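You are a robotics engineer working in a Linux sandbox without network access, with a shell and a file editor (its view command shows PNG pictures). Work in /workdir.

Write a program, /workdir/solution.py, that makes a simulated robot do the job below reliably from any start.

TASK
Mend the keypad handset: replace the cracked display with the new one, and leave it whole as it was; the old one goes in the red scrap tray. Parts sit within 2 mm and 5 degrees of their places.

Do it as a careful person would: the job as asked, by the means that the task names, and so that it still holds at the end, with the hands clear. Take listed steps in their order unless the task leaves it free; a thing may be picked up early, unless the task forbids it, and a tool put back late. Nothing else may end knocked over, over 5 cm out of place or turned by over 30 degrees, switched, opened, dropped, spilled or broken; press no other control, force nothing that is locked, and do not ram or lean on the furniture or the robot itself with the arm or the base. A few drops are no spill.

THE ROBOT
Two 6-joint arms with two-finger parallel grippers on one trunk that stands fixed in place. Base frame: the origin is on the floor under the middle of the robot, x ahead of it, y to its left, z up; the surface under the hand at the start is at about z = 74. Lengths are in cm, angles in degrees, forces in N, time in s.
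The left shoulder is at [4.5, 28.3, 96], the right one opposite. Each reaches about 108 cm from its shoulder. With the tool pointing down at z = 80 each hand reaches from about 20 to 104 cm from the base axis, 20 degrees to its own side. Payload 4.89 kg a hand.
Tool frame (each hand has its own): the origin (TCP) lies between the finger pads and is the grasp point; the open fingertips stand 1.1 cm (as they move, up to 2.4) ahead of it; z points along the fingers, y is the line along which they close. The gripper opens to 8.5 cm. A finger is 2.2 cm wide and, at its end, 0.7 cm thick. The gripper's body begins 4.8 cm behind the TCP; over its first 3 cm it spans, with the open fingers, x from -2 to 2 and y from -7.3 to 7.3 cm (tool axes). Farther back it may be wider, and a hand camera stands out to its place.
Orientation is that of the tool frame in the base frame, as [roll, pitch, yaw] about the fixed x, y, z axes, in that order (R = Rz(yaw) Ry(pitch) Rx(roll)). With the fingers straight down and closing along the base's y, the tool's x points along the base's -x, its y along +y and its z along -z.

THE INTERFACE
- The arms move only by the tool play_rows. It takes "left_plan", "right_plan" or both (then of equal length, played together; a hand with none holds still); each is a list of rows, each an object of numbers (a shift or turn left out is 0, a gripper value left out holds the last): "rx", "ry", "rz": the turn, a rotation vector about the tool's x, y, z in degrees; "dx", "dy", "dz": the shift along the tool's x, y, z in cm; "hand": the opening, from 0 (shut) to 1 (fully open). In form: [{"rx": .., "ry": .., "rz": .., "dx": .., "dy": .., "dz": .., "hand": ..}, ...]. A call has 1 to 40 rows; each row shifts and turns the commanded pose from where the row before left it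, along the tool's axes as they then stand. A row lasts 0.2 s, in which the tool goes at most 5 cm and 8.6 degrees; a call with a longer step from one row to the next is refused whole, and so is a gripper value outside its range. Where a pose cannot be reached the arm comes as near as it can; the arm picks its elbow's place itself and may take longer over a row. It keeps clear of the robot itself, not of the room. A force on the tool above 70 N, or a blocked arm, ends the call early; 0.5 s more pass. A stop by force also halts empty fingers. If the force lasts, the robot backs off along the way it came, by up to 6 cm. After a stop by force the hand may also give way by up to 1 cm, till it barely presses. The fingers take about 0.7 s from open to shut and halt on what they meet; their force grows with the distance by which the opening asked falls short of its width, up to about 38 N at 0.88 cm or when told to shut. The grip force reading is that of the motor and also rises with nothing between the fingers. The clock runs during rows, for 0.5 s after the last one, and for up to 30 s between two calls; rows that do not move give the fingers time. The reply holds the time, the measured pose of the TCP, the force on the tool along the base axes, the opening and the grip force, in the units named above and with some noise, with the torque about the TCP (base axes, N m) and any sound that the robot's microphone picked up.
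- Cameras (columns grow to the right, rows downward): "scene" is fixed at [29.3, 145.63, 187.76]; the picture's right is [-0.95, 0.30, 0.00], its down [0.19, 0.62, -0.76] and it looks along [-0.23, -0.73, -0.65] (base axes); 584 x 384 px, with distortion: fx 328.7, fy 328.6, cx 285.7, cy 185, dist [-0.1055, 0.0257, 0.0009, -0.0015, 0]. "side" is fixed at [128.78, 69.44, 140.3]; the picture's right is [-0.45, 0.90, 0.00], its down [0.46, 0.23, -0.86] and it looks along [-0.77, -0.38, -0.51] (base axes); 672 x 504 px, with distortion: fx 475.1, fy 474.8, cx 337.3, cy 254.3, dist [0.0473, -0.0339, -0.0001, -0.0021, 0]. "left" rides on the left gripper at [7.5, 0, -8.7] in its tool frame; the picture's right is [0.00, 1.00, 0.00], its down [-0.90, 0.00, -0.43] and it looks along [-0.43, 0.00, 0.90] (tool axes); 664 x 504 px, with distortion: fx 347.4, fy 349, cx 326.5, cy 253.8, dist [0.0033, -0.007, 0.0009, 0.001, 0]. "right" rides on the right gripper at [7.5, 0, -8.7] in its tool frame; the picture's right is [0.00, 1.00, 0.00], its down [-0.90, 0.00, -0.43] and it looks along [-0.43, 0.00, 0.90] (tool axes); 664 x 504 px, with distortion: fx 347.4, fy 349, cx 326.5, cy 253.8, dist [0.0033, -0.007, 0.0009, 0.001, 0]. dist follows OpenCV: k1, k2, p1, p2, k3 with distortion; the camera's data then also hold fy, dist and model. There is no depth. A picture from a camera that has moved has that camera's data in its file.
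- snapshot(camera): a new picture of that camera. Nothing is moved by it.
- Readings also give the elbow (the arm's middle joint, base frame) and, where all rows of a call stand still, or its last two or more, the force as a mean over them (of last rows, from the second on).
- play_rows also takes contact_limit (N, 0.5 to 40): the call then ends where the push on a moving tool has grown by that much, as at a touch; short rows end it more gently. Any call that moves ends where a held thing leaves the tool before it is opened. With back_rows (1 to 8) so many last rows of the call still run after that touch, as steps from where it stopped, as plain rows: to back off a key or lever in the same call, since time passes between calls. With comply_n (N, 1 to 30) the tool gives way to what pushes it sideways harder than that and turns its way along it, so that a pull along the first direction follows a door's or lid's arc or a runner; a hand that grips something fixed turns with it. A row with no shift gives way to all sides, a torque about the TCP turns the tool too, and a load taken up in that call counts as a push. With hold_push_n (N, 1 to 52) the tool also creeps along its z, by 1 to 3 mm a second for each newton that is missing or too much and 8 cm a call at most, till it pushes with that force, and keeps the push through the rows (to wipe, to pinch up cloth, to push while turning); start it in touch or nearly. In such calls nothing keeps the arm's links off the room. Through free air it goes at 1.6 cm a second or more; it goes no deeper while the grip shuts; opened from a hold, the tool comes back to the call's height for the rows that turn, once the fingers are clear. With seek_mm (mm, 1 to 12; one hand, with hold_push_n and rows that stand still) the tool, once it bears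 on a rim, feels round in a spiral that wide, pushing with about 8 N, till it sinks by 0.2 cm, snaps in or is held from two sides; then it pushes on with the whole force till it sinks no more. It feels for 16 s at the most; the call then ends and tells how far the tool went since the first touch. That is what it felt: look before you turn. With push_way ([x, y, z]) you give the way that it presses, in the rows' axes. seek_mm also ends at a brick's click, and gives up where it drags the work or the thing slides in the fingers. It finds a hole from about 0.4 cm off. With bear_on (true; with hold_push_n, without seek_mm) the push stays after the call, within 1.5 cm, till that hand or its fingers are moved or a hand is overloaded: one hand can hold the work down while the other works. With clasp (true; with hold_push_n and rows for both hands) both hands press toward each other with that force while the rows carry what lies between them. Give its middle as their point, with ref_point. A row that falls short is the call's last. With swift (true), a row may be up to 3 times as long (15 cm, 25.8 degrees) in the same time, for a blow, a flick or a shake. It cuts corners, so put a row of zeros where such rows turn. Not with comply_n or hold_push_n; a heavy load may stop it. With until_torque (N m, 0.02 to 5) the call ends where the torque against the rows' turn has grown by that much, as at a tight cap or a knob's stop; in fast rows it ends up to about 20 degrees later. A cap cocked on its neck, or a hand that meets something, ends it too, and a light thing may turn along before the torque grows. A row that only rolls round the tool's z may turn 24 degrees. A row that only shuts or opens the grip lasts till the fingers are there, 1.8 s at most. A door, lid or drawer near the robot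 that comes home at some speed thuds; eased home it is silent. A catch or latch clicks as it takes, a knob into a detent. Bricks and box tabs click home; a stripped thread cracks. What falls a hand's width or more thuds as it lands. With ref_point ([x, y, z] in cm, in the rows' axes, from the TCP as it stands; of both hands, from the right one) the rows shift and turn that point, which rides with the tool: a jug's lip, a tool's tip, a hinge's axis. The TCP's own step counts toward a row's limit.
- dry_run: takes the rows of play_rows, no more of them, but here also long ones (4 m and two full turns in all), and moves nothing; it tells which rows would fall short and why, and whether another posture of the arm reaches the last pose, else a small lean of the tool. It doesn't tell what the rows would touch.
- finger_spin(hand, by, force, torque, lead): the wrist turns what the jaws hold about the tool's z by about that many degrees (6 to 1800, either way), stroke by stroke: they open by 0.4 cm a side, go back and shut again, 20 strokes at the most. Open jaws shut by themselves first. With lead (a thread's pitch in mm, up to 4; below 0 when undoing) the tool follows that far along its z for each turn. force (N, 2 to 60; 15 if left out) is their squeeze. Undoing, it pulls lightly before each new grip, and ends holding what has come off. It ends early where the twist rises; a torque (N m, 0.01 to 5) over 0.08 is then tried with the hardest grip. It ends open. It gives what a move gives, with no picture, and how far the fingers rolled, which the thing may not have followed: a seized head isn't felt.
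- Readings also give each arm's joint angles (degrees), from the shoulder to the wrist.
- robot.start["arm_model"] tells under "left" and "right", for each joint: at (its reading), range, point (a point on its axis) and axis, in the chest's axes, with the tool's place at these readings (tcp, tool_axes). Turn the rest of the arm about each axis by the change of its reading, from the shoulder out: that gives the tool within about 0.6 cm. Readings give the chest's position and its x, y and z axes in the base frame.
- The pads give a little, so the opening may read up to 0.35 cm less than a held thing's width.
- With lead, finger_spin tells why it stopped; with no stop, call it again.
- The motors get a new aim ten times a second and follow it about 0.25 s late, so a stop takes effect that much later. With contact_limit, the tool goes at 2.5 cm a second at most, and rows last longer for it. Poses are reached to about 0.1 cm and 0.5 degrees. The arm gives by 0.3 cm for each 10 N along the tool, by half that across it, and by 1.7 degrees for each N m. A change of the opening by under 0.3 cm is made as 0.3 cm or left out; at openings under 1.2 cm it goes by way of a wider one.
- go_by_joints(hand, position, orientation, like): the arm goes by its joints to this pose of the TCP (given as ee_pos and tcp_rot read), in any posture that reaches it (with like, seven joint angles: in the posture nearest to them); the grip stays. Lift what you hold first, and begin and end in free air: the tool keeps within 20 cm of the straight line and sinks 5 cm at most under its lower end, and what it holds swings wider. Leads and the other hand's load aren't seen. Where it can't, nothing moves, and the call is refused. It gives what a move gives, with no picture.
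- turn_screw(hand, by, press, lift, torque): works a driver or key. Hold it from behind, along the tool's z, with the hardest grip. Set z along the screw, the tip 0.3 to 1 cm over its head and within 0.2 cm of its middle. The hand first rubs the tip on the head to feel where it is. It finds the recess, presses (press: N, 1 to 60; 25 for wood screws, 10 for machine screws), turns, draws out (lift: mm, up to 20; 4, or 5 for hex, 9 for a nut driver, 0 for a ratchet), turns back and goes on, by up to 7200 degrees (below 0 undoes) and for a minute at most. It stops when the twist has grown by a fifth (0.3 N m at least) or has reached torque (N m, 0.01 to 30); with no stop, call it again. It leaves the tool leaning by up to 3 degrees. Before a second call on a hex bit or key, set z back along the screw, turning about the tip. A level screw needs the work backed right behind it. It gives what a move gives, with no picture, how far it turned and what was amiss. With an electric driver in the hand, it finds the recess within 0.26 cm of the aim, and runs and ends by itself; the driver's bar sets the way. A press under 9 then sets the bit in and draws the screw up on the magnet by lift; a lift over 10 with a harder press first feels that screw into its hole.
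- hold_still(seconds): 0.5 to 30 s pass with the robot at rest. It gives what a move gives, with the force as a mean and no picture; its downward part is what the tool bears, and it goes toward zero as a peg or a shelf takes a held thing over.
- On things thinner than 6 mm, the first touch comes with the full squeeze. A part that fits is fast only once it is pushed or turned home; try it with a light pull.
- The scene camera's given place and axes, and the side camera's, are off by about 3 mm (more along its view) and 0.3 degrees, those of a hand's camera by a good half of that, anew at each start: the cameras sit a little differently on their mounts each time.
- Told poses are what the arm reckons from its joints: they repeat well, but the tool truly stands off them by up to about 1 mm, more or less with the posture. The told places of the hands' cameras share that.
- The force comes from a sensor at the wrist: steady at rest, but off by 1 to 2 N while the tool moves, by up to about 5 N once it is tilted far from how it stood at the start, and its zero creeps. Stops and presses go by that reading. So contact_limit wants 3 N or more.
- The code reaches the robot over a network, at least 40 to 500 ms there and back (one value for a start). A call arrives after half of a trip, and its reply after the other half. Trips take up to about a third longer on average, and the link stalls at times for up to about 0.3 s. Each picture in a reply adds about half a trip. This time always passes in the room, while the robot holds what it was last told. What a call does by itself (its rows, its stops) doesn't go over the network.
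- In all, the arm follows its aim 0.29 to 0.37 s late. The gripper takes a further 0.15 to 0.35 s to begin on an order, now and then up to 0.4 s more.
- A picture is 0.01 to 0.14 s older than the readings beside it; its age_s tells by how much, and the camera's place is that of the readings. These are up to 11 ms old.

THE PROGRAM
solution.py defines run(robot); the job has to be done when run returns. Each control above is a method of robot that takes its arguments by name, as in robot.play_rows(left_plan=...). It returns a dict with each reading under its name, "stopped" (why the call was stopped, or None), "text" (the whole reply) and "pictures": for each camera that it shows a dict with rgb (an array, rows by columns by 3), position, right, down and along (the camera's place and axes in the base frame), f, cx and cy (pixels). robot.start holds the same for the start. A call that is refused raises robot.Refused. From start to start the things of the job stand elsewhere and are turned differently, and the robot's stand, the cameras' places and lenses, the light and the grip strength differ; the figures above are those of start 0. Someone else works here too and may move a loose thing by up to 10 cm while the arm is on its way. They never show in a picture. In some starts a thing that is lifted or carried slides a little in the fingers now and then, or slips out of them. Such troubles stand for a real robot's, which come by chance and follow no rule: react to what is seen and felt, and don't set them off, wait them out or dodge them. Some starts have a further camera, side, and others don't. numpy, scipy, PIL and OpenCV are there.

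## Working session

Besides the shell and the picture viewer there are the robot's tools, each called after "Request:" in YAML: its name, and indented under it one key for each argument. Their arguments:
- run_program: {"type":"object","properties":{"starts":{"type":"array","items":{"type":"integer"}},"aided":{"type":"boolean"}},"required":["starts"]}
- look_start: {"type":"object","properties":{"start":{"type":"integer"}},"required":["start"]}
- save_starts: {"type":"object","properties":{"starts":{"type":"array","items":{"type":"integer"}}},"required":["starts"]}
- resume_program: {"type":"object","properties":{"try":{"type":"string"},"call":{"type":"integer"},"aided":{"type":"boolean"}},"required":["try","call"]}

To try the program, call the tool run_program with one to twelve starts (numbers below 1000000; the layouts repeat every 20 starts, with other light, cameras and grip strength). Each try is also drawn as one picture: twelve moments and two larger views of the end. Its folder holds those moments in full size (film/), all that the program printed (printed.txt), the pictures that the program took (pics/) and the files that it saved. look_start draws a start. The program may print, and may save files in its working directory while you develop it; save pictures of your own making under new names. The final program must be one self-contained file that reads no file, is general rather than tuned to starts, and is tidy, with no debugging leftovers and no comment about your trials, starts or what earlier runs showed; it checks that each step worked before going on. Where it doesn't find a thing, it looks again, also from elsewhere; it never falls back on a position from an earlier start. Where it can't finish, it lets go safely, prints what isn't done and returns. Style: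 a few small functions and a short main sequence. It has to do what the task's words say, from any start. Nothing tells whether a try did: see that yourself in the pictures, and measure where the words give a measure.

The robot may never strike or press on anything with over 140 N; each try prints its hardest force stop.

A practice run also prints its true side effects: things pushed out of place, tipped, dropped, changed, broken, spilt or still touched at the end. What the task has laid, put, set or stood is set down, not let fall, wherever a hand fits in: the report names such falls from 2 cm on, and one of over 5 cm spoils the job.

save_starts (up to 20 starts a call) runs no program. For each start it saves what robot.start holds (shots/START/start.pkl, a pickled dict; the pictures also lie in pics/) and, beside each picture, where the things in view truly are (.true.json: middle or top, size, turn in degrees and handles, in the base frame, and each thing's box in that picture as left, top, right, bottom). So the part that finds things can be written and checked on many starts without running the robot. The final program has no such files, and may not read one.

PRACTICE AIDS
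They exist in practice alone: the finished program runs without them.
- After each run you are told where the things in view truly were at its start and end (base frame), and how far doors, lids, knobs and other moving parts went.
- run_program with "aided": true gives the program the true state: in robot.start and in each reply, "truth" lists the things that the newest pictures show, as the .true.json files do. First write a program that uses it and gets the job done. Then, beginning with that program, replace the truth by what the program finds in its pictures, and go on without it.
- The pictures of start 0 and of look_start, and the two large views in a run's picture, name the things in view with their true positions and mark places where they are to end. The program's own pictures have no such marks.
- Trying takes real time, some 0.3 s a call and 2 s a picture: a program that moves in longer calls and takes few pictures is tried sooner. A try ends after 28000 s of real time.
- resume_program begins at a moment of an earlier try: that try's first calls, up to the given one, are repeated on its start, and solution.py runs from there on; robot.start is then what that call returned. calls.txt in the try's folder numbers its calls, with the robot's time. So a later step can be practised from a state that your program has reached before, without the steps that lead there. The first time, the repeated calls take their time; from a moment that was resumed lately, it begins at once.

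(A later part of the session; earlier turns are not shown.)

View /workdir/out/m0.png

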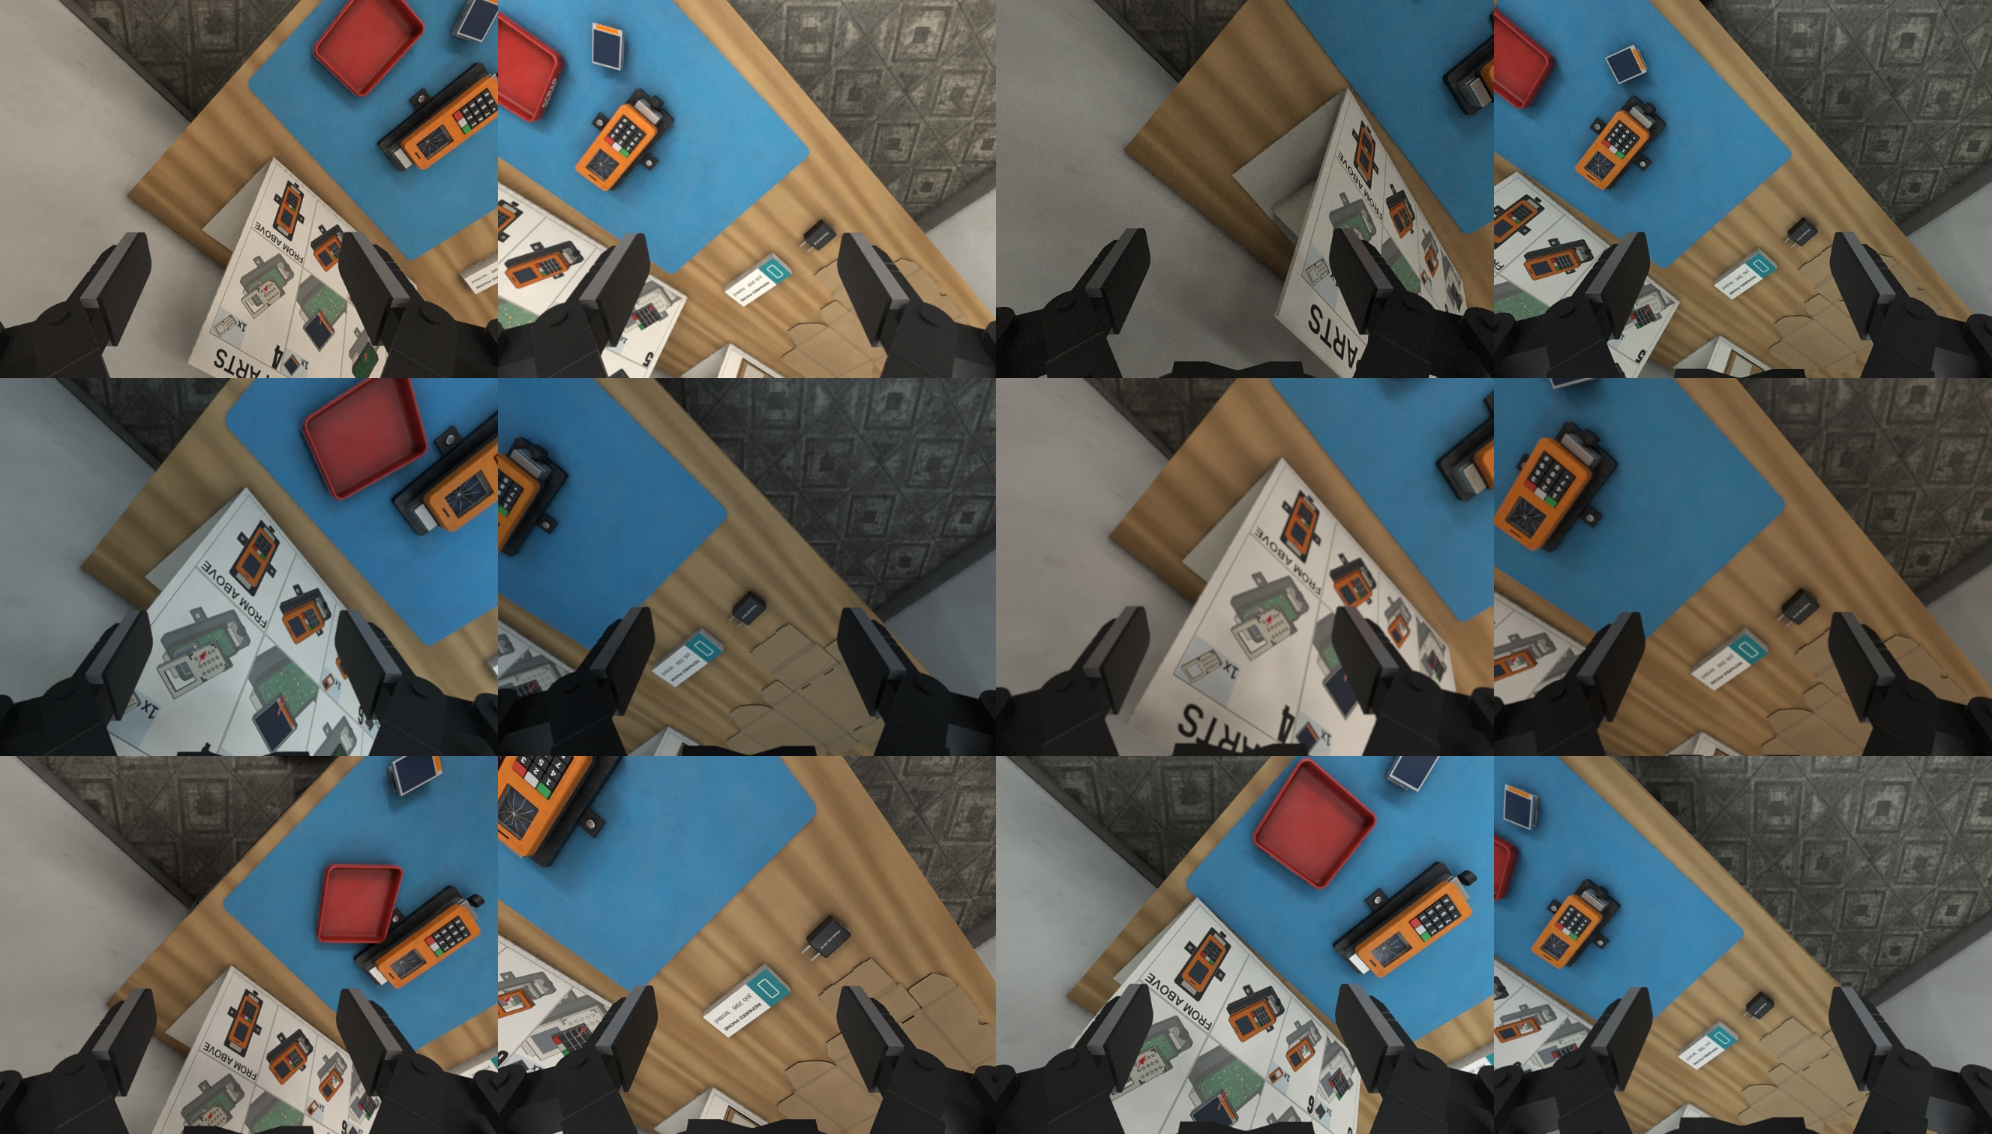

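```bash
cd /workdir; cat > tools/lib0.py <<'E'
import numpy as np, cv2, pickle, time
from scipy.spatial.transform import Rotation as Rot

def rpy(a): return Rot.from_euler('xyz', a, degrees=True).as_matrix()
def down(yaw, pitch=0.0):
    """fingers down; yaw = heading the camera leans to; pitch<0 tilts fingers back so camera looks more straight down"""
    return Rot.from_euler('z', yaw, degrees=True).as_matrix() @ Rot.from_euler('y', -pitch, degrees=True).as_matrix() @ np.diag([-1., 1, -1])
CAM = np.array([7.5, 0, -8.7]); ALONG = np.array([-0.43, 0, 0.903])
class Arm:
    def __init__(s, robot, side):
        s.r, s.side = robot, side; s.take(robot.start)
    def take(s, rep):
        s.rep = rep
        s.p = np.array(rep[s.side + '_ee_pos'], float); s.R = rpy(rep[s.side + '_tcp_rot'])
        s.f = np.array(rep[s.side + '_wrist_force']); s.open = rep[s.side + '_opening']
        return rep
    def rows(s, p, R, step=4.0, turn=8.0, p0=None, R0=None):
        p0 = s.p if p0 is None else p0; R0 = s.R if R0 is None else R0
        rv = Rot.from_matrix(R0.T @ R).as_rotvec(degrees=True); d = np.asarray(p, float) - p0
        n = max(1, int(np.ceil(max(np.linalg.norm(d) / step, np.linalg.norm(rv) / turn))))
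        out = []; Rc = R0
        for i in range(n):
            dl = Rc.T @ d / n
            out.append(dict(dx=dl[0], dy=dl[1], dz=dl[2], rx=rv[0] / n, ry=rv[1] / n, rz=rv[2] / n))
            Rc = Rc @ Rot.from_rotvec(rv / n, degrees=True).as_matrix()
        return [{k: float(v) for k, v in r.items()} for r in out]
    def play(s, rows, **kw):
        for i in range(0, len(rows), 40):
            s.take(s.r.play_rows(**{s.side + '_plan': rows[i:i + 40]}, **kw))
            if s.rep['stopped']: print('STOPPED', s.rep['stopped']); break
        return s.rep
    def go(s, p, R=None, step=4.0, turn=8.0, hand=None, **kw):
        rows = s.rows(p, s.R if R is None else R, step, turn)
        if hand is not None: rows[0]['hand'] = hand
        return s.play(rows, **kw)
    def grip(s, cm, n=1):
        return s.play([{'hand': float(np.clip(cm / 8.5, 0, 1))}] * n)
    def look(s, target, dist, R):
        p = np.asarray(target) - R @ ALONG * dist - R @ CAM
        s.go(p, R); return p
    def snap(s, name=None):
        rep = s.r.snapshot(camera=s.side); pic = rep['pictures'][s.side]
        if name:
            pickle.dump({'pic': pic, 'p': s.p, 'R': s.R, 'truth': rep.get('truth'), 'open': s.open}, open(name + '.pkl', 'wb'))
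        return pic
    def say(s, tag=''):
        r = s.rep; k = s.side
        print(tag, 't', r['time'], 'p', r[k + '_ee_pos'], 'rot', r[k + '_tcp_rot'], 'F', r[k + '_wrist_force'], 'T', r[k + '_ft_torque'], 'open', r[k + '_opening'], 'gf', r[k + '_grasp_force'], 'stop', r['stopped'], extra(r))
def extra(r):
    return [l for l in r['text'].split('\n') if not l.startswith(('time', 'left_', 'right_', 'chest'))]
def truth(rep):
    return {t['name']: t for t in rep['truth']}
E
cat > tools/e1.py <<'E'
def run(robot):
    print(robot.start.keys()); print(robot.start['truth'])
    T = truth(robot.start)
    L = Arm(robot, 'left'); Rr = Arm(robot, 'right')
    Rr.go(Rr.p + [-15, -15, 5]); Rr.say('R')
    print(Rr.rep['text']); print(Rr.rep.keys(), Rr.rep['pictures'].keys())
    lf = np.array(T['leaflet']['centre']); hy = T['leaflet']['yaw'] + 90
    fw = np.array([np.cos(np.radians(hy)), np.sin(np.radians(hy)), 0]); lt = np.array([-fw[1], fw[0], 0])
    R = down(hy, 25)
    L.look(lf, 42, R); L.say(); L.snap('leaf_all')
    for i, (a, b) in enumerate([(13, 6), (0, 6), (-13, 6), (-13, -5), (0, -5), (13, -5)]):
        L.look(lf + lt * a + np.array([0, 0, b]) + fw * b * 0.4 - fw*2, 24, R); L.say(); L.snap('leaf%d' % i)
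    ph = np.array(T['phone body']['centre']); py = T['phone body']['yaw'] + 90
    L.go(L.p + [-5,5,5])
    for i, (yaw, pit, d) in enumerate([(py, -25, 17), (py, 0, 16), (py + 90, 0, 16), (py + 90, 25, 18), (py, 25, 20)]):
        L.look(ph, d, down(yaw, pit)); L.say(); L.snap('ph%d' % i)
    nd = np.array(T['new display']['centre']); ny = T['new display']['yaw'] + 90
    L.go(L.p + [0,0,5])
    for i, (yaw, pit, d) in enumerate([(ny, -25, 15), (ny, 10, 16), (ny + 90, 10, 16)]):
        L.look(nd, d, down(yaw, pit)); L.say(); L.snap('nd%d' % i)
E
cat tools/lib0.py tools/e1.py > solution.py
```

```text
(no output)
```

Request:
run_program:
  starts: [0]
  aided: true

```text
start 0: the program ran to its end; ended at 38 s after 33 calls; force stops 0; side effects: none; picture: runs/002_start0/film.png
truly, at the start (base frame, cm): new display middle [47.0, 4.7, 75.8], turned -105.0 degrees; inner frame middle [60.3, 4.1, 78.1], turned -135.0 degrees; key mat middle [58.3, 6.1, 78.7], turned -135.0 degrees; phone body middle [60.3, 4.0, 77.4], turned -135.0 degrees; front cover middle [60.3, 4.0, 78.2], turned -135.0 degrees; cracked display middle [62.4, 1.9, 77.9], turned -135.0 degrees; keypad scrap top [49.6, -9.1, 74.6], turned 142.0 degrees; red scrap tray middle [49.6, -9.1, 75.3], turned 142.0 degrees; display rest middle [47.0, 4.7, 74.9], turned -105.0 degrees; leaflet middle [87.2, -11.4, 87.3], turned -132.0 degrees; black charger middle [78.3, 36.3, 75.0], turned -40.0 degrees
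truly, at the end (base frame, cm): new display middle [47.0, 4.7, 75.8], turned -105.0 degrees; inner frame middle [60.3, 4.1, 78.1], turned -135.0 degrees; key mat middle [58.3, 6.1, 78.7], turned -135.0 degrees; phone body middle [60.3, 4.0, 77.4], turned -135.0 degrees; front cover middle [60.3, 4.0, 78.2], turned -135.0 degrees; cracked display middle [62.4, 1.9, 77.9], turned -135.0 degrees; keypad scrap top [49.6, -9.1, 74.6], turned 142.0 degrees; display rest middle [47.0, 4.7, 74.9], turned -105.0 degrees; red scrap tray middle [49.6, -9.1, 75.3], turned 142.0 degrees; leaflet middle [87.2, -11.4, 87.3], turned -132.0 degrees
truly, parts that move: brown mailer right lid wing turns from 90 (shut) to 0 (open) degrees: 0 at the start, 0 to 0 on the way, 0 at the end; brown mailer right inner wall turns from 90 (shut) to 0 (open) degrees: 0 at the start, 0 to 0 on the way, 0 at the end; brown mailer right back ear turns from 90 (shut) to 0 (open) degrees: 0 at the start, 0 to 0 on the way, 0 at the end; brown mailer right wall top turns from 90 (shut) to 0 (open) degrees: 0 at the start, 0 to 0 on the way, 0 at the end; brown mailer right outer wall turns from 90 (shut) to 0 (open) degrees: -0 at the start, -0 to -0 on the way, -0 at the end
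[81.59, -6.33, 103.75] rot [179.5, 25.0, 137.9] F [0.7, -0.1, 0.8] T [0.05, 0.11, -0.06] open 8.52 gf 0.1 stop None ["left joints allow a turn about the tool's z of: [150.0, -190.0]"]
 t 9.9 p [72.78, -15.85, 103.85] rot [-179.9, 25.1, 138.2] F [1.0, -1.1, 0.2] T [0.19, 0.14, -0.02] open 8.52 gf 0.1 stop None ["left joints allow a turn about the tool's z of: [160.0, -180.0]"]
 t 11.4 p [69.58, -12.96, 92.95] rot [-179.8, 25.3, 137.7] F [1.0, -0.4, 0.9] T [0.12, 0.15, -0.04] open 8.52 gf 0.0 stop None ["left joints allow a turn about the tool's z of: [160.0, -180.0]"]
 t 13.1 p [78.24, -3.34, 92.81] rot [-179.9, 24.5, 138.2] F [0.3, -0.9, 0.9] T [0.17, 0.06, 0.02] open 8.52 gf 0.1 stop None ["left joints allow a turn about the tool's z of: [150.0, -190.0]"]
 t 14.9 p [86.95, 6.26, 92.94] rot [179.8, 25.0, 138.0] F [1.4, -0.5, 1.1] T [0.12, 0.18, -0.03] open 8.52 gf 0.1 stop None ["left joints allow a turn about the tool's z of: [140.0, -200.0]"]
 t 18.6 p [62.43, 1.86, 83.5] rot [179.8, -24.8, 134.7] F [-0.1, 1.2, -0.7] T [-0.13, 0.03, 0.05] open 8.52 gf 0.1 stop None ["left joints allow a turn about the tool's z of: [150.0, -190.0]"]
 t 20.3 p [60.74, 3.63, 83.08] rot [-179.7, -0.1, 135.1] F [0.4, -0.9, -0.4] T [0.13, 0.04, -0.02] open 8.52 gf 0.1 stop None ["left joints allow a turn about the tool's z of: [150.0, -190.0]"]
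 t 23.6 p [60.75, 4.38, 83.16] rot [180.0, -0.1, -135.1] F [-0.3, -0.3, -0.3] T [0.05, -0.06, -0.01] open 8.52 gf 0.1 stop None ["left joints allow a turn about the tool's z of: [240.0, -100.0]"]
 t 25.4 p [57.87, 1.56, 84.16] rot [-179.8, 25.3, -134.9] F [1.2, 1.3, -0.1] T [-0.14, 0.18, 0.0] open 8.52 gf 0.1 stop None ["left joints allow a turn about the tool's z of: [250.0, -90.0]"]
 t 28.7 p [56.75, 7.57, 85.37] rot [-179.8, 25.1, 135.1] F [0.2, -1.0, 0.3] T [0.17, 0.02, 0.02] open 8.52 gf 0.0 stop None ["left joints allow a turn about the tool's z of: [150.0, -200.0]"]
 t 32.4 p [49.81, 3.99, 79.73] rot [179.8, -25.3, 164.9] F [-0.8, 0.7, -0.3] T [-0.1, -0.1, 0.03] open 8.52 gf 0.0 stop None ["left joints allow a turn about the tool's z of: [180.0, -160.0]"]
 t 34.4 p [46.69, 4.76, 81.6] rot [-179.9, 10.0, 164.9] F [0.7, -0.2, 0.1] T [0.05, 0.09, 0.0] open 8.52 gf 0.1 stop None ["left joints allow a turn about the tool's z of: [190.0, -160.0]"]
 t 37.7 p [46.87, 4.35, 81.53] rot [-179.7, 10.1, -104.8] F [0.6, 0.4, 0.6] T [-0.08, 0.1, 0.02] open 8.52 gf 0.1 stop None ["left joints allow a turn about the tool's z of: [280.0, -60.0]"]
```

```bash
cd /workdir; ls runs/002_start0 runs/002_start0/pics | head -80; head -c 5000 runs/002_start0/printed.txt; cat runs/002_start0/calls.txt | head
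```

```text
runs/002_start0:
calls.txt
film
film.png
leaf0.pkl
leaf1.pkl
leaf2.pkl
leaf3.pkl
leaf4.pkl
leaf5.pkl
leaf_all.pkl
nd0.pkl
nd1.pkl
nd2.pkl
ph0.pkl
ph1.pkl
ph2.pkl
ph3.pkl
ph4.pkl
pics
printed.txt
solution.py

runs/002_start0/pics:
000_left.json
000_left.png
000_right.json
000_right.png
000_scene.json
000_scene.png
000_side.json
000_side.png
003_left.json
003_left.png
006_left.json
006_left.png
008_left.json
008_left.png
010_left.json
010_left.png
013_left.json
013_left.png
015_left.json
015_left.png
017_left.json
017_left.png
021_left.json
021_left.png
023_left.json
023_left.png
026_left.json
026_left.png
028_left.json
028_left.png
031_left.json
031_left.png
034_left.json
034_left.png
037_left.json
037_left.png
039_left.json
039_left.png
dict_keys(['stopped', 'text', 'time', 'left_ee_pos', 'left_tcp_rot', 'left_wrist_force', 'left_ft_torque', 'left_opening', 'left_grasp_force', 'left_joint angles', 'left_elbow', 'right_ee_pos', 'right_tcp_rot', 'right_wrist_force', 'right_ft_torque', 'right_opening', 'right_grasp_force', 'right_joint angles', 'right_elbow', 'chest position', 'chest axes', 'truth', 'pictures', 'arm_model'])
[{'name': 'new display', 'centre': [47.0, 4.7, 75.8], 'size': [3.8, 4.8, 0.5], 'yaw': -105.0, 'tilt': 0, 'foot_top_z': [75.6, 76.1]}, {'name': 'inner frame', 'centre': [60.3, 4.1, 78.1], 'size': [4.9, 12.1, 0.9], 'yaw': -135.0, 'tilt': 0, 'foot_top_z': [77.6, 78.5]}, {'name': 'key mat', 'centre': [58.3, 6.1, 78.7], 'size': [4.2, 5.4, 0.7], 'yaw': -135.0, 'tilt': 0, 'foot_top_z': [78.3, 79.0]}, {'name': 'phone body', 'centre': [60.3, 4.0, 77.4], 'size': [5.4, 13.2, 1.5], 'yaw': -135.0, 'tilt': 0, 'foot_top_z': [76.6, 78.1]}, {'name': 'front cover', 'centre': [60.3, 4.0, 78.2], 'size': [5.6, 13.2, 1.2], 'yaw': -135.0, 'tilt': 0, 'foot_top_z':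 [77.6, 78.8]}, {'name': 'cracked display', 'centre': [62.4, 1.9, 77.9], 'size': [3.8, 4.8, 0.5], 'yaw': -135.0, 'tilt': 0, 'foot_top_z': [77.6, 78.1]}, {'name': 'keypad scrap', 'top': [49.6, -9.1, 74.6], 'size': [10.4, 9.4], 'yaw': 142.0}, {'name': 'red scrap tray', 'centre': [49.6, -9.1, 75.3], 'size': [11.0, 10.0, 2.2], 'yaw': 142.0, 'tilt': 0, 'foot_top_z': [74.2, 76.4]}, {'name': 'display rest', 'centre': [47.0, 4.7, 74.9], 'size': [3.0, 4.4, 1.4], 'yaw': -105.0, 'tilt': 0, 'foot_top_z': [74.2, 75.6]}, {'name': 'leaflet', 'centre': [87.2, -11.4, 87.3], 'size': [42.0, 19.3, 26.5], 'yaw': -132.0, 'tilt': 0, 'foot_top_z': [74.0, 100.5]}, {'name': 'black charger', 'centre': [78.3, 36.3, 75.0], 'size': [6.6, 3.8, 2.1], 'yaw': -40.0, 'tilt': 0, 'foot_top_z': [74.0, 76.1]}]
R t 2.0 p [44.79, -40.35, 112.04] rot [179.8, 0.2, 180.0] F [-0.5, 0.5, -0.7] T [-0.06, -0.06, 0.0] open 8.52 gf 0.0 stop None ["right joints allow a turn about the tool's z of: [190.0, -150.0]"]
time: 2.0
left_ee_pos: [56.58, 22.83, 106.91]
left_tcp_rot: [180.0, -0.1, 180.0]
left_wrist_force: [0.0, -0.6, 0.1]
left_ft_torque: [0.09, -0.02, 0.0]
left_opening: 8.52
left_grasp_force: 0.1
left_joint angles: [6.4, 5.3, 0.0, 95.3, 100.4, 89.9, 6.4]
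left_elbow: [9.79, 40.9, 138.3]
right_ee_pos: [44.79, -40.35, 112.04]
right_tcp_rot: [179.8, 0.2, 180.0]
right_wrist_force: [-0.5, 0.5, -0.7]
right_ft_torque: [-0.06, -0.06, 0.0]
right_opening: 8.52
right_grasp_force: 0.0
right_joint angles: [-17.9, -17.6, 0.0, 108.0, 90.5, 89.8, -17.9]
right_elbow: [-6.0, -37.4, 136.48]
right joints allow a turn about the tool's z of: [190.0, -150.0]
chest position: [-0.02, 0.01, 96.01]
chest axes: [[1.0, -0.0001, 0.0], [0.0001, 1.0, 0.0], [0.0, 0.0, 1.0]]
dict_keys(['stopped', 'text', 'time', 'left_ee_pos', 'left_tcp_rot', 'left_wrist_force', 'left_ft_torque', 'left_opening', 'left_grasp_force', 'left_joint angles', 'left_elbow', 'right_ee_pos', 'right_tcp_rot', 'right_wrist_force', 'right_ft_torque', 'right_opening', 'right_grasp_force', 'right_joint angles', 'right_elbow', "right joints allow a turn about the tool's z of", 'chest position', 'chest axes', 'truth', 'pictures']) dict_keys([])
 t 4.2 p [70.91, 3.26, 109.3] rot [-179.9, 24.9, 138.1] F [0.8, 0.3, 0.6] T [-0.01, 0.13, -0.05] open 8.52 gf 0.0 stop None ["left joints allow a turn about the tool's z of: [150.0, -190.0]"]
 t 6.3 p [90.22, 3.4, 103.98] rot [-179.8, 25.0, 138.1] F [0.1, -0.3, 0.7] T [0.07, 0.02, 0.0] open 8.52 gf 0.1 stop None ["left joints allow a turn about the tool's z of: [140.0, -200.0]"]
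 t 8.1 p [81.59, -6.33, 103.75] rot [179.5, 25.0, 137.9] F [0.7, -0.1, 0.8] T [0.05, 0.11, -0.06] open 8.52 gf 0.1 stop None ["left joints allow a turn about the tool's z of: [150.0, -190.0]"]
 t 9.9 p [72.78, -15.85, 103.85] rot [-179.9, 25.1, 138.2] F [1.0, -1.1, 0.2] T [0.19, 0.14, -0.02] open 8.52 gf 0.1 stop None ["left joints allow a turn about the tool's z of: [160.0, -180.0]"]
 t 11.4 p [69.58, -12.96, 92.95] rot [-179.8, 25.3, 137.7] F [1.0, -0.4, 0.9] T [0.12, 0.15, -0.04] open 8.52 gf 0.0 stop None ["left joints allow a turn about the tool's z of: [160.0, -180.0]"]
 t 13.1 p [78.24, -3.34, 92.81] rot [-179.9, 24.5, 138.2] F [0.3, -0.9, 0.9] T [0.17, 0.06, 0.02] open 8.52 gf 0.1 stop None ["left joints allow a turn about the tool's z of: [150.0, -190.0]"]
 t 14.9 p [86.95, 6.26, 92.94] rot [179.8, 25.0, 138.0] F [1.4, -0.5, 1.1] T [0.12, 0.18, -0.03] open 8.52 gf 0.1 stop None ["left joints allow a turn about the tool's z of: [140.0, -200.0]"]
 t 18.6 p [62.43, 1.86, 83.5] rot [179.8, -24.8, 134.7] F [-0.1, 1.2, -0.7] T [-0.13, 0.03, 0.05] open 8.52 gf 0.1 stop None ["left joints allow a turn about the tool's z of: [150.0, -190.0]"]
 t 20.3 p [60.74, 3.63, 83.08] rot [-179.7, -0.1, 135.1] F [0.4, -0.9, -0.4] T [0.13, 0.04, -0.02] open 8.52 gf 0.1 stop None ["left joints allow a turn about the tool's z of: [150.0, -190.0]"]
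 t 23.6 p [60.75, 4.38, 83.16] rot [180.0, -0.1, -11 2.0 s play_rows
2 4.2 s play_rows
3 4.3 s snapshot
4 6.3 s play_rows
5 6.4 s snapshot
6 8.1 s play_rows
7 8.2 s snapshot
8 9.9 s play_rows
9 10.0 s snapshot
10 11.4 s play_rows
```

```bash
cd /workdir; cat > tools/mont.py <<'E'
import sys,pickle,cv2,numpy as np
# mont.py out cols scale [rot] files...
out,cols,scale=sys.argv[1],int(sys.argv[2]),float(sys.argv[3]); fs=sys.argv[4:]
rot=fs[0]=='rot'
if rot: fs=fs[1:]
ims=[]
for f in fs:
    im=pickle.load(open(f,'rb'))['pic']['rgb'][...,::-1] if f.endswith('pkl') else cv2.imread(f)
    if rot: im=im[::-1,::-1]
    im=cv2.resize(np.ascontiguousarray(im),(int(664*scale),int(504*scale)),interpolation=cv2.INTER_CUBIC if scale>=1 else cv2.INTER_AREA)
    cv2.putText(im,f.split('/')[-1],(5,18),0,0.6,(0,255,255),2); ims.append(im)
while len(ims)%cols: ims.append(np.zeros_like(ims[0]))
cv2.imwrite(out,np.vstack([np.hstack(ims[i:i+cols]) for i in range(0,len(ims),cols)]))
E
R=runs/002_start0; python3 tools/mont.py out/a.png 1 2 rot $R/leaf_all.pkl;  python3 tools/mont.py out/b.png 3 1 rot $R/leaf[0-5].pkl; python3 tools/mont.py out/c.png 3 1 $R/ph?.pkl; python3 tools/mont.py out/d.png 3 1 $R/nd?.pkl
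```

```text
(no output)
```

View /workdir/out/a.png

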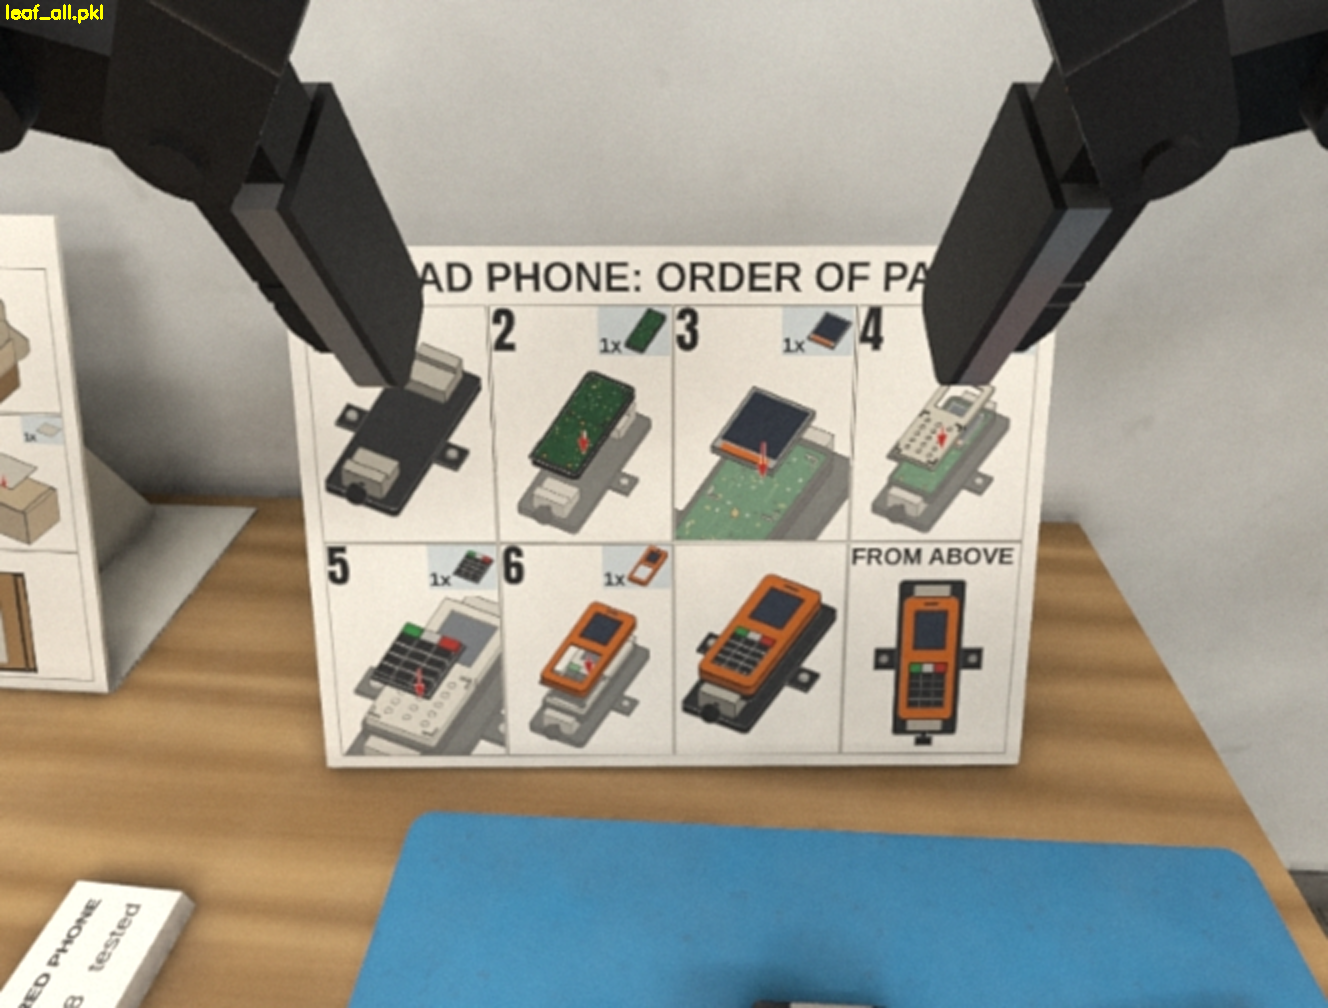

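View /workdir/out/b.png

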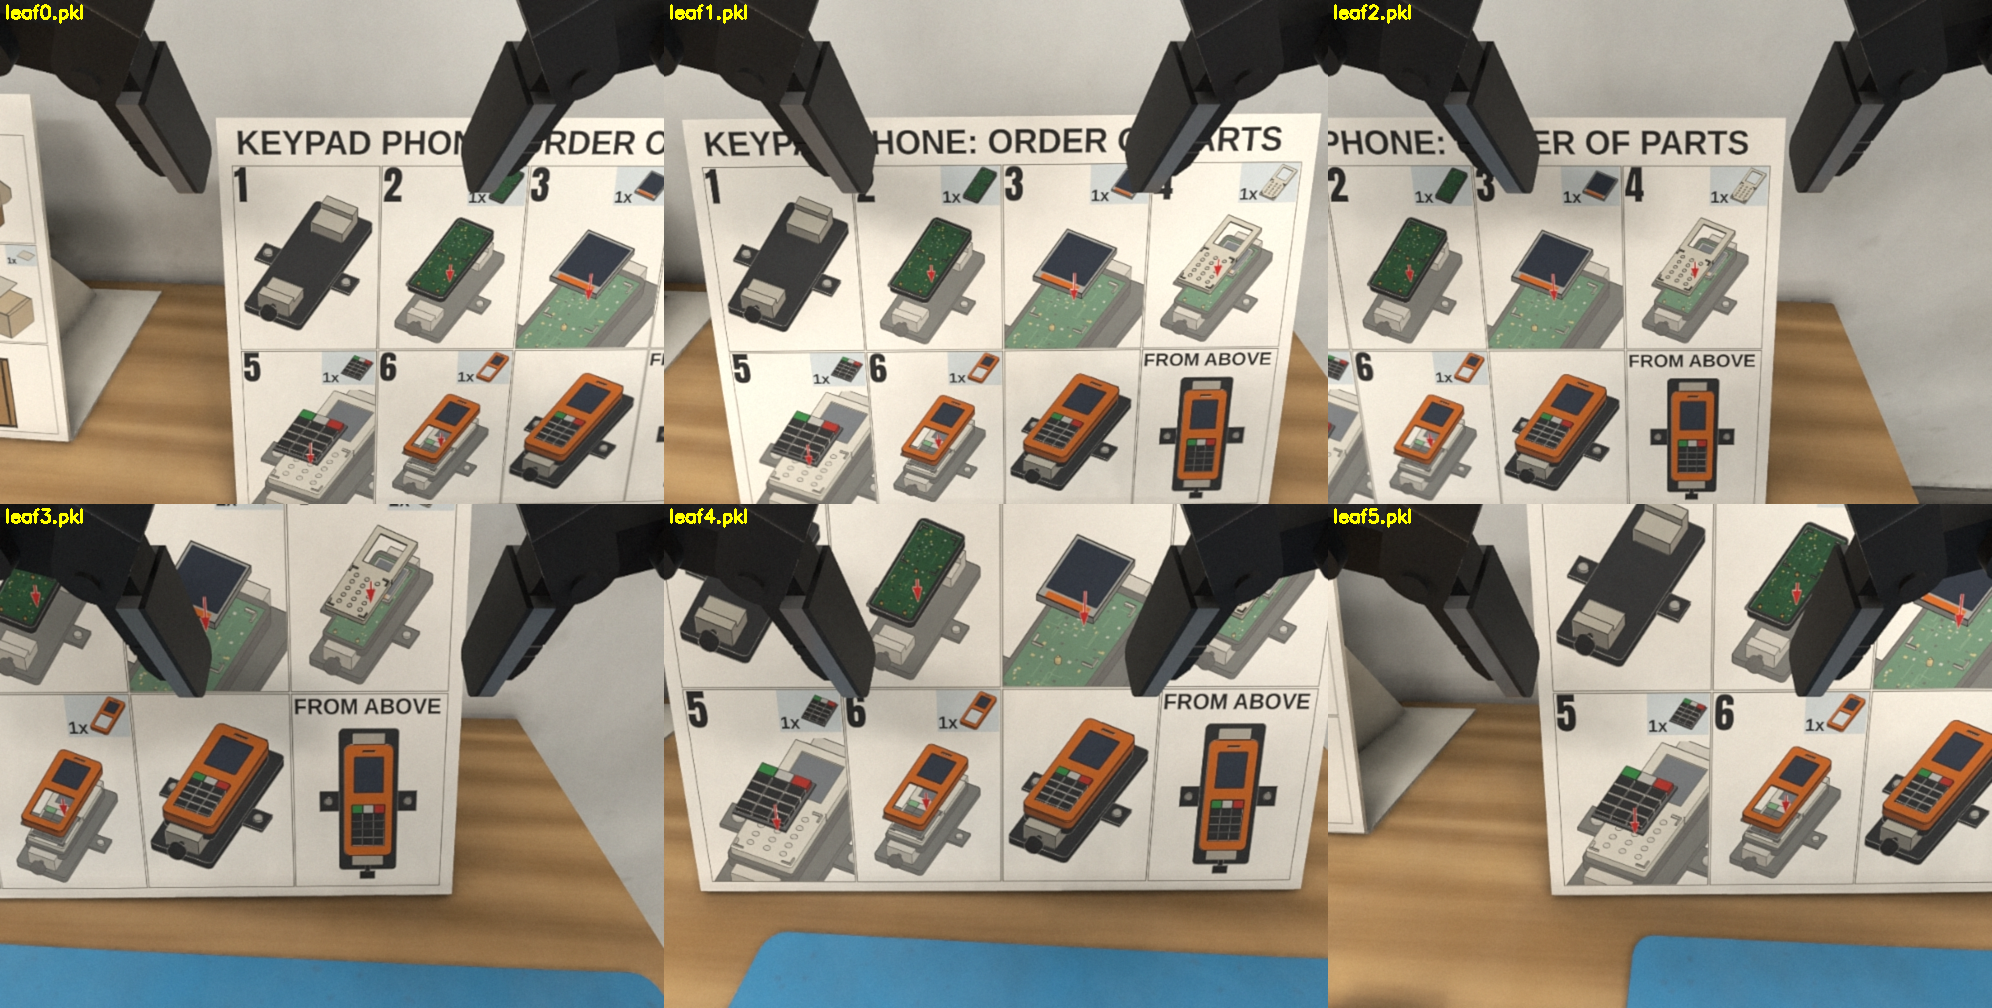

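View /workdir/out/c.png

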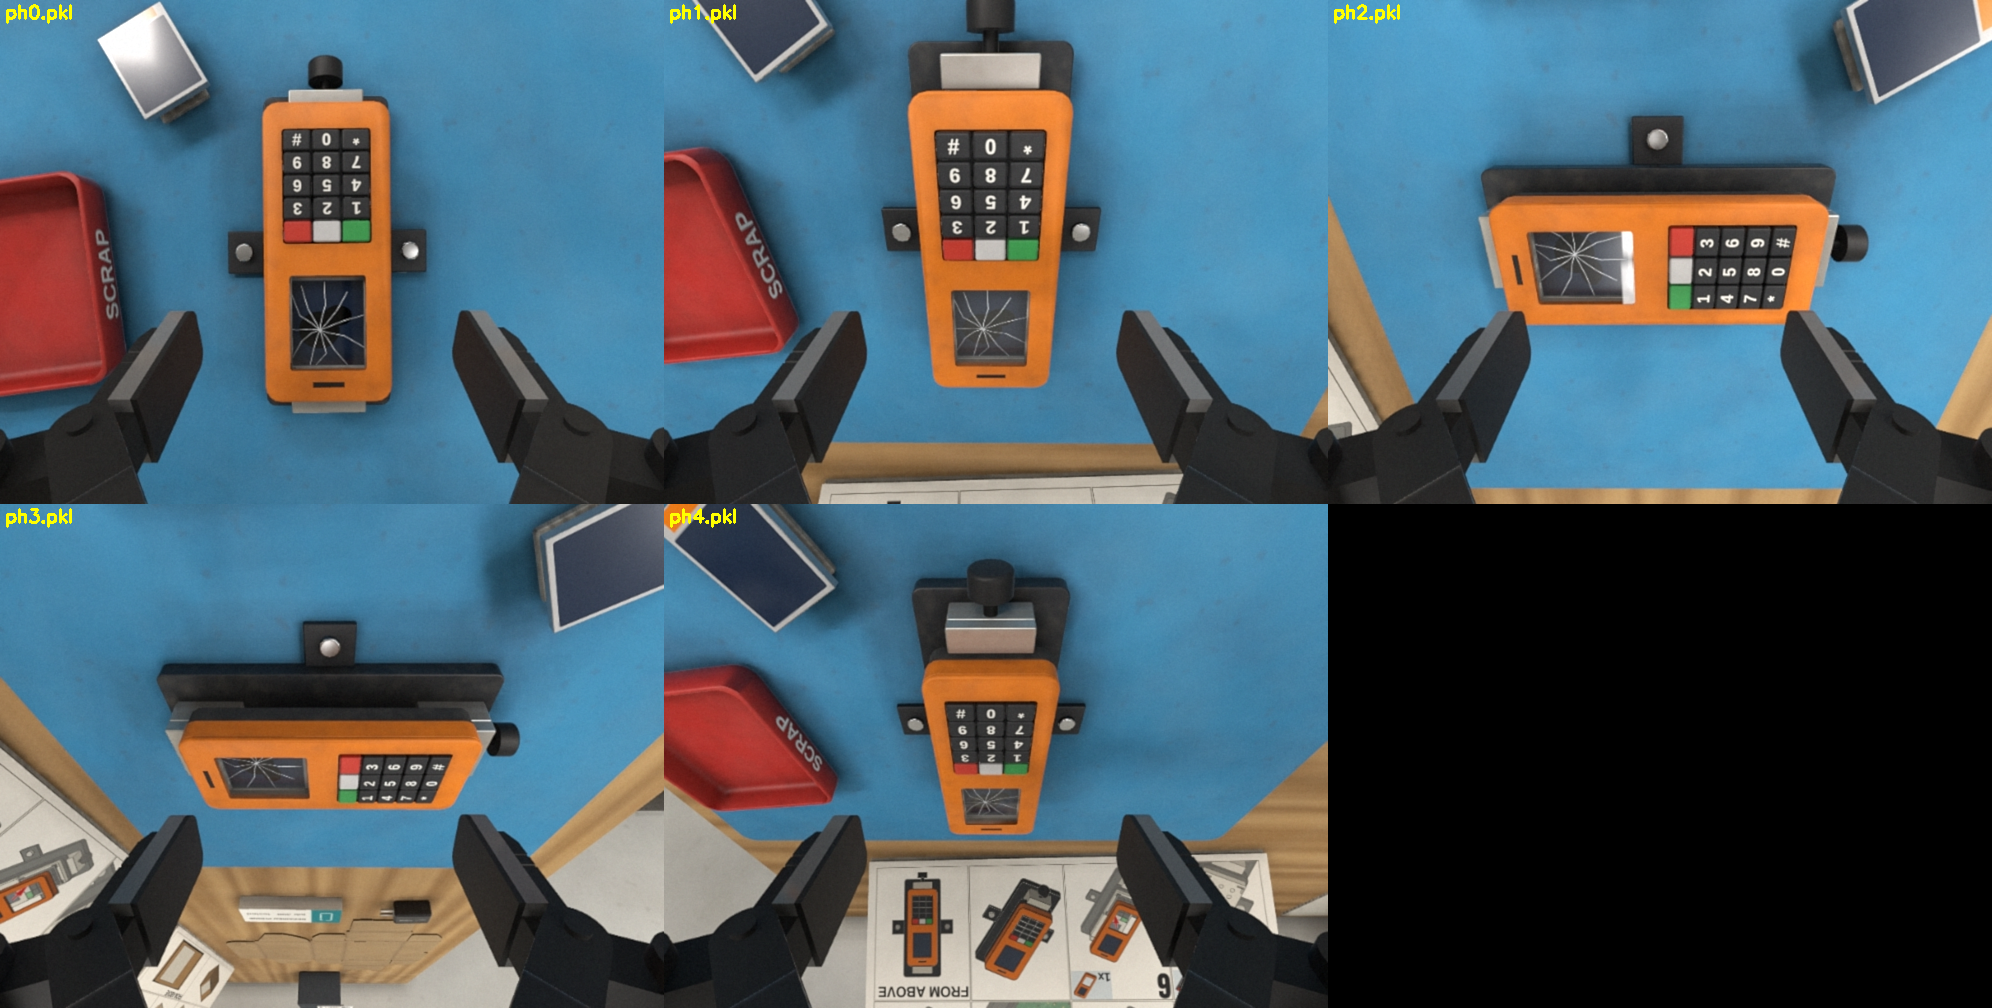

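View /workdir/out/d.png

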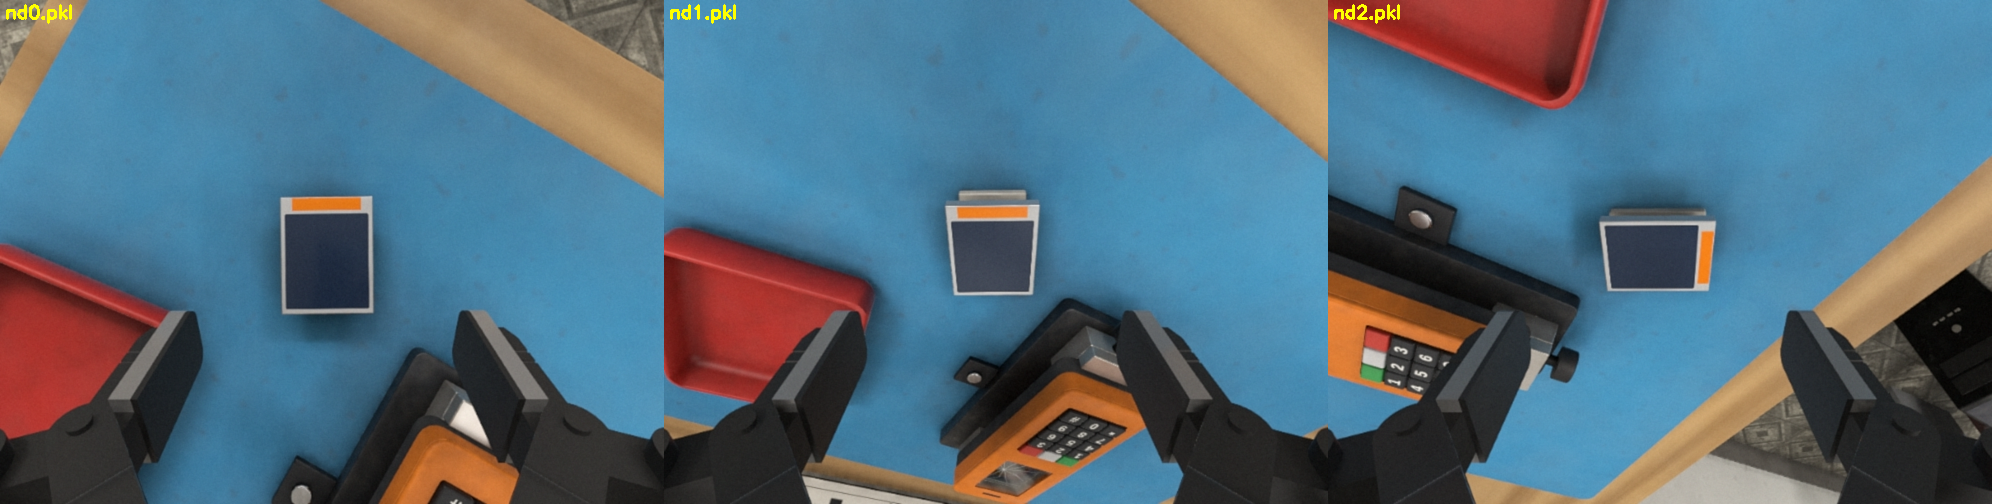

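```bash
cd /workdir; cat > tools/e2.py <<'E'
def run(robot):
    T = truth(robot.start)
    L = Arm(robot, 'left'); Rr = Arm(robot, 'right')
    Rr.go(Rr.p + [-15, -15, 5])
    ph = np.array(T['phone body']['centre']); py = T['phone body']['yaw'] + 90
    fw = np.array([np.cos(np.radians(py)), np.sin(np.radians(py)), 0]); lt = np.array([-fw[1], fw[0], 0])
    R = down(py)
    spot = ph + lt * 14; spot[2] = 80
    L.go(spot + [0, 0, 6], R); L.say('above')
    for i in range(3):
        L.play([{}]); L.say('zero')
    for i in range(2):
        L.go(spot, R); L.say('go')
        print('  err', np.round(L.p - spot, 2))
    for w in (8.5, 6.5, 5.6, 4.9, 3.8, 2.0, 0):
        L.grip(w); L.go([spot[0], spot[1], 77.4], R); L.say('w %.1f' % w); L.snap('fing%02d' % (w * 10))
        L.go([spot[0], spot[1], 74.9], R, step=0.1, contact_limit=4); L.say(' touch')
        L.play([{}] * 3); L.say(' still')
        L.go([spot[0], spot[1], 77.4], R); L.say(' up')
    L.grip(7.0)
    L.go(spot + [0, 0, 4], R)
    L.go([ph[0], ph[1], 84], R); L.go([ph[0], ph[1], 79.85], R, step=1); L.go([ph[0], ph[1], 79.85], R, step=1); L.say('at cover'); L.snap('cov0')
    L.grip(5.0); L.say('grip'); L.snap('cov1')
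    for i in range(14):
        L.play([{'dz': -0.1}]); L.say('pull')
    L.snap('cov2')
    L.go(L.p + [0, 0, 4], step=1); L.say('lifted'); L.snap('cov3')
E
cat tools/lib0.py tools/e2.py > solution.py
```

```text
(no output)
```

Request:
run_program:
  starts: [0]
  aided: true

```text
start 0: the program ran to its end; ended at 94 s after 74 calls; force stops 0; side effects: keypad cover is still touched; picture: runs/003_start0/film.png
truly, at the start (base frame, cm): new display middle [47.0, 4.7, 75.8], turned -105.0 degrees; inner frame middle [60.3, 4.1, 78.1], turned -135.0 degrees; key mat middle [58.3, 6.1, 78.7], turned -135.0 degrees; phone body middle [60.3, 4.0, 77.4], turned -135.0 degrees; front cover middle [60.3, 4.0, 78.2], turned -135.0 degrees; cracked display middle [62.4, 1.9, 77.9], turned -135.0 degrees; keypad scrap top [49.6, -9.1, 74.6], turned 142.0 degrees; red scrap tray middle [49.6, -9.1, 75.3], turned 142.0 degrees; display rest middle [47.0, 4.7, 74.9], turned -105.0 degrees; leaflet middle [87.2, -11.4, 87.3], turned -132.0 degrees; black charger middle [78.3, 36.3, 75.0], turned -40.0 degrees
truly, at the end (base frame, cm): new display middle [47.0, 4.7, 75.8], turned -105.0 degrees; inner frame middle [60.3, 4.1, 78.1], turned -135.0 degrees; key mat middle [58.3, 6.1, 78.7], turned -135.0 degrees; phone body middle [60.3, 4.0, 77.4], turned -135.0 degrees; front cover middle [60.3, 4.0, 83.6], turned -135.0 degrees; cracked display middle [62.4, 1.9, 77.9], turned -135.0 degrees; keypad scrap top [49.6, -9.1, 74.6], turned 142.0 degrees; display rest middle [47.0, 4.7, 74.9], turned -105.0 degrees; red scrap tray middle [49.6, -9.1, 75.3], turned 142.0 degrees; leaflet middle [87.2, -11.4, 87.3], turned -132.0 degrees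; boxed phone middle [89.0, 25.6, 74.8], turned -47.0 degrees; black charger middle [78.3, 36.3, 75.0], turned -40.0 degrees
truly, parts that move: brown mailer right inner wall turns from 90 (shut) to 0 (open) degrees: 0 at the start, 0 to 0 on the way, 0 at the end; brown mailer right wall top turns from 90 (shut) to 0 (open) degrees: 0 at the start, 0 to 0 on the way, 0 at the end; brown mailer right outer wall turns from 90 (shut) to 0 (open) degrees: -0 at the start, -0 to -0 on the way, -0 at the end; brown mailer right back ear turns from 90 (shut) to 0 (open) degrees: 0 at the start, 0 to 0 on the way, 0 at the end
134.9] F [0.1, 0.0, -6.3] T [-0.08, -0.02, 0.0] open 5.6 gf 19.8 stop None ["left joints allow a turn about the tool's z of: [150.0, -190.0]"]
pull t 82.2 p [60.31, 4.01, 79.91] rot [-179.9, 0.4, 134.9] F [0.2, -0.1, -9.2] T [-0.08, 0.02, -0.01] open 5.6 gf 19.4 stop None ["left joints allow a turn about the tool's z of: [150.0, -190.0]"]
pull t 83.2 p [60.31, 4.01, 79.91] rot [-179.9, 0.4, 134.9] F [0.0, -0.2, -12.5] T [-0.07, 0.0, 0.0] open 5.6 gf 19.2 stop None ["left joints allow a turn about the tool's z of: [150.0, -190.0]"]
pull t 84.1 p [60.31, 3.99, 80.43] rot [179.9, 0.5, 134.9] F [-0.2, -0.3, -0.6] T [0.06, -0.03, 0.0] open 5.6 gf 19.8 stop None ["left joints allow a turn about the tool's z of: [150.0, -190.0]", 'heard: pop']
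pull t 85.1 p [60.32, 4.0, 80.55] rot [179.9, 0.4, 134.9] F [-0.4, -0.7, -0.4] T [0.12, -0.07, -0.01] open 5.6 gf 19.3 stop None ["left joints allow a turn about the tool's z of: [150.0, -190.0]"]
pull t 86.1 p [60.31, 4.01, 80.65] rot [179.9, 0.4, 134.9] F [0.2, 0.0, -0.4] T [0.02, 0.04, 0.0] open 5.6 gf 19.6 stop None ["left joints allow a turn about the tool's z of: [150.0, -190.0]"]
pull t 87.0 p [60.32, 3.98, 80.75] rot [179.9, 0.4, 134.9] F [-0.4, 0.1, -0.6] T [0.02, -0.07, 0.01] open 5.6 gf 19.4 stop None ["left joints allow a turn about the tool's z of: [150.0, -190.0]"]
pull t 88.0 p [60.33, 3.99, 80.86] rot [179.9, 0.4, 134.9] F [-0.2, 0.2, -0.9] T [0.0, -0.04, -0.01] open 5.6 gf 19.6 stop None ["left joints allow a turn about the tool's z of: [150.0, -190.0]"]
pull t 89.0 p [60.33, 4.0, 80.94] rot [179.9, 0.4, 134.9] F [-0.1, -0.1, -1.1] T [0.04, -0.01, 0.0] open 5.6 gf 19.5 stop None ["left joints allow a turn about the tool's z of: [150.0, -190.0]"]
pull t 89.9 p [60.33, 3.97, 81.01] rot [179.9, 0.4, 134.9] F [0.2, 0.2, -0.4] T [0.0, 0.02, 0.0] open 5.6 gf 20.4 stop None ["left joints allow a turn about the tool's z of: [150.0, -190.0]"]
pull t 90.9 p [60.33, 4.0, 81.14] rot [179.9, 0.4, 134.9] F [0.0, 0.3, -1.3] T [-0.03, 0.0, -0.01] open 5.6 gf 19.8 stop None ["left joints allow a turn about the tool's z of: [150.0, -190.0]"]
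pull t 91.8 p [60.34, 4.0, 81.25] rot [179.9, 0.4, 134.9] F [-0.1, 0.4, -0.6] T [-0.03, -0.01, 0.0] open 5.6 gf 19.7 stop None ["left joints allow a turn about the tool's z of: [150.0, -190.0]"]
lifted t 93.5 p [60.31, 4.0, 85.25] rot [179.9, 0.4, 134.9] F [-0.1, -0.2, -0.7] T [0.03, 0.0, 0.0] open 5.6 gf 20.0 stop None ["left joints allow a turn about the tool's z of: [150.0, -190.0]"]
```

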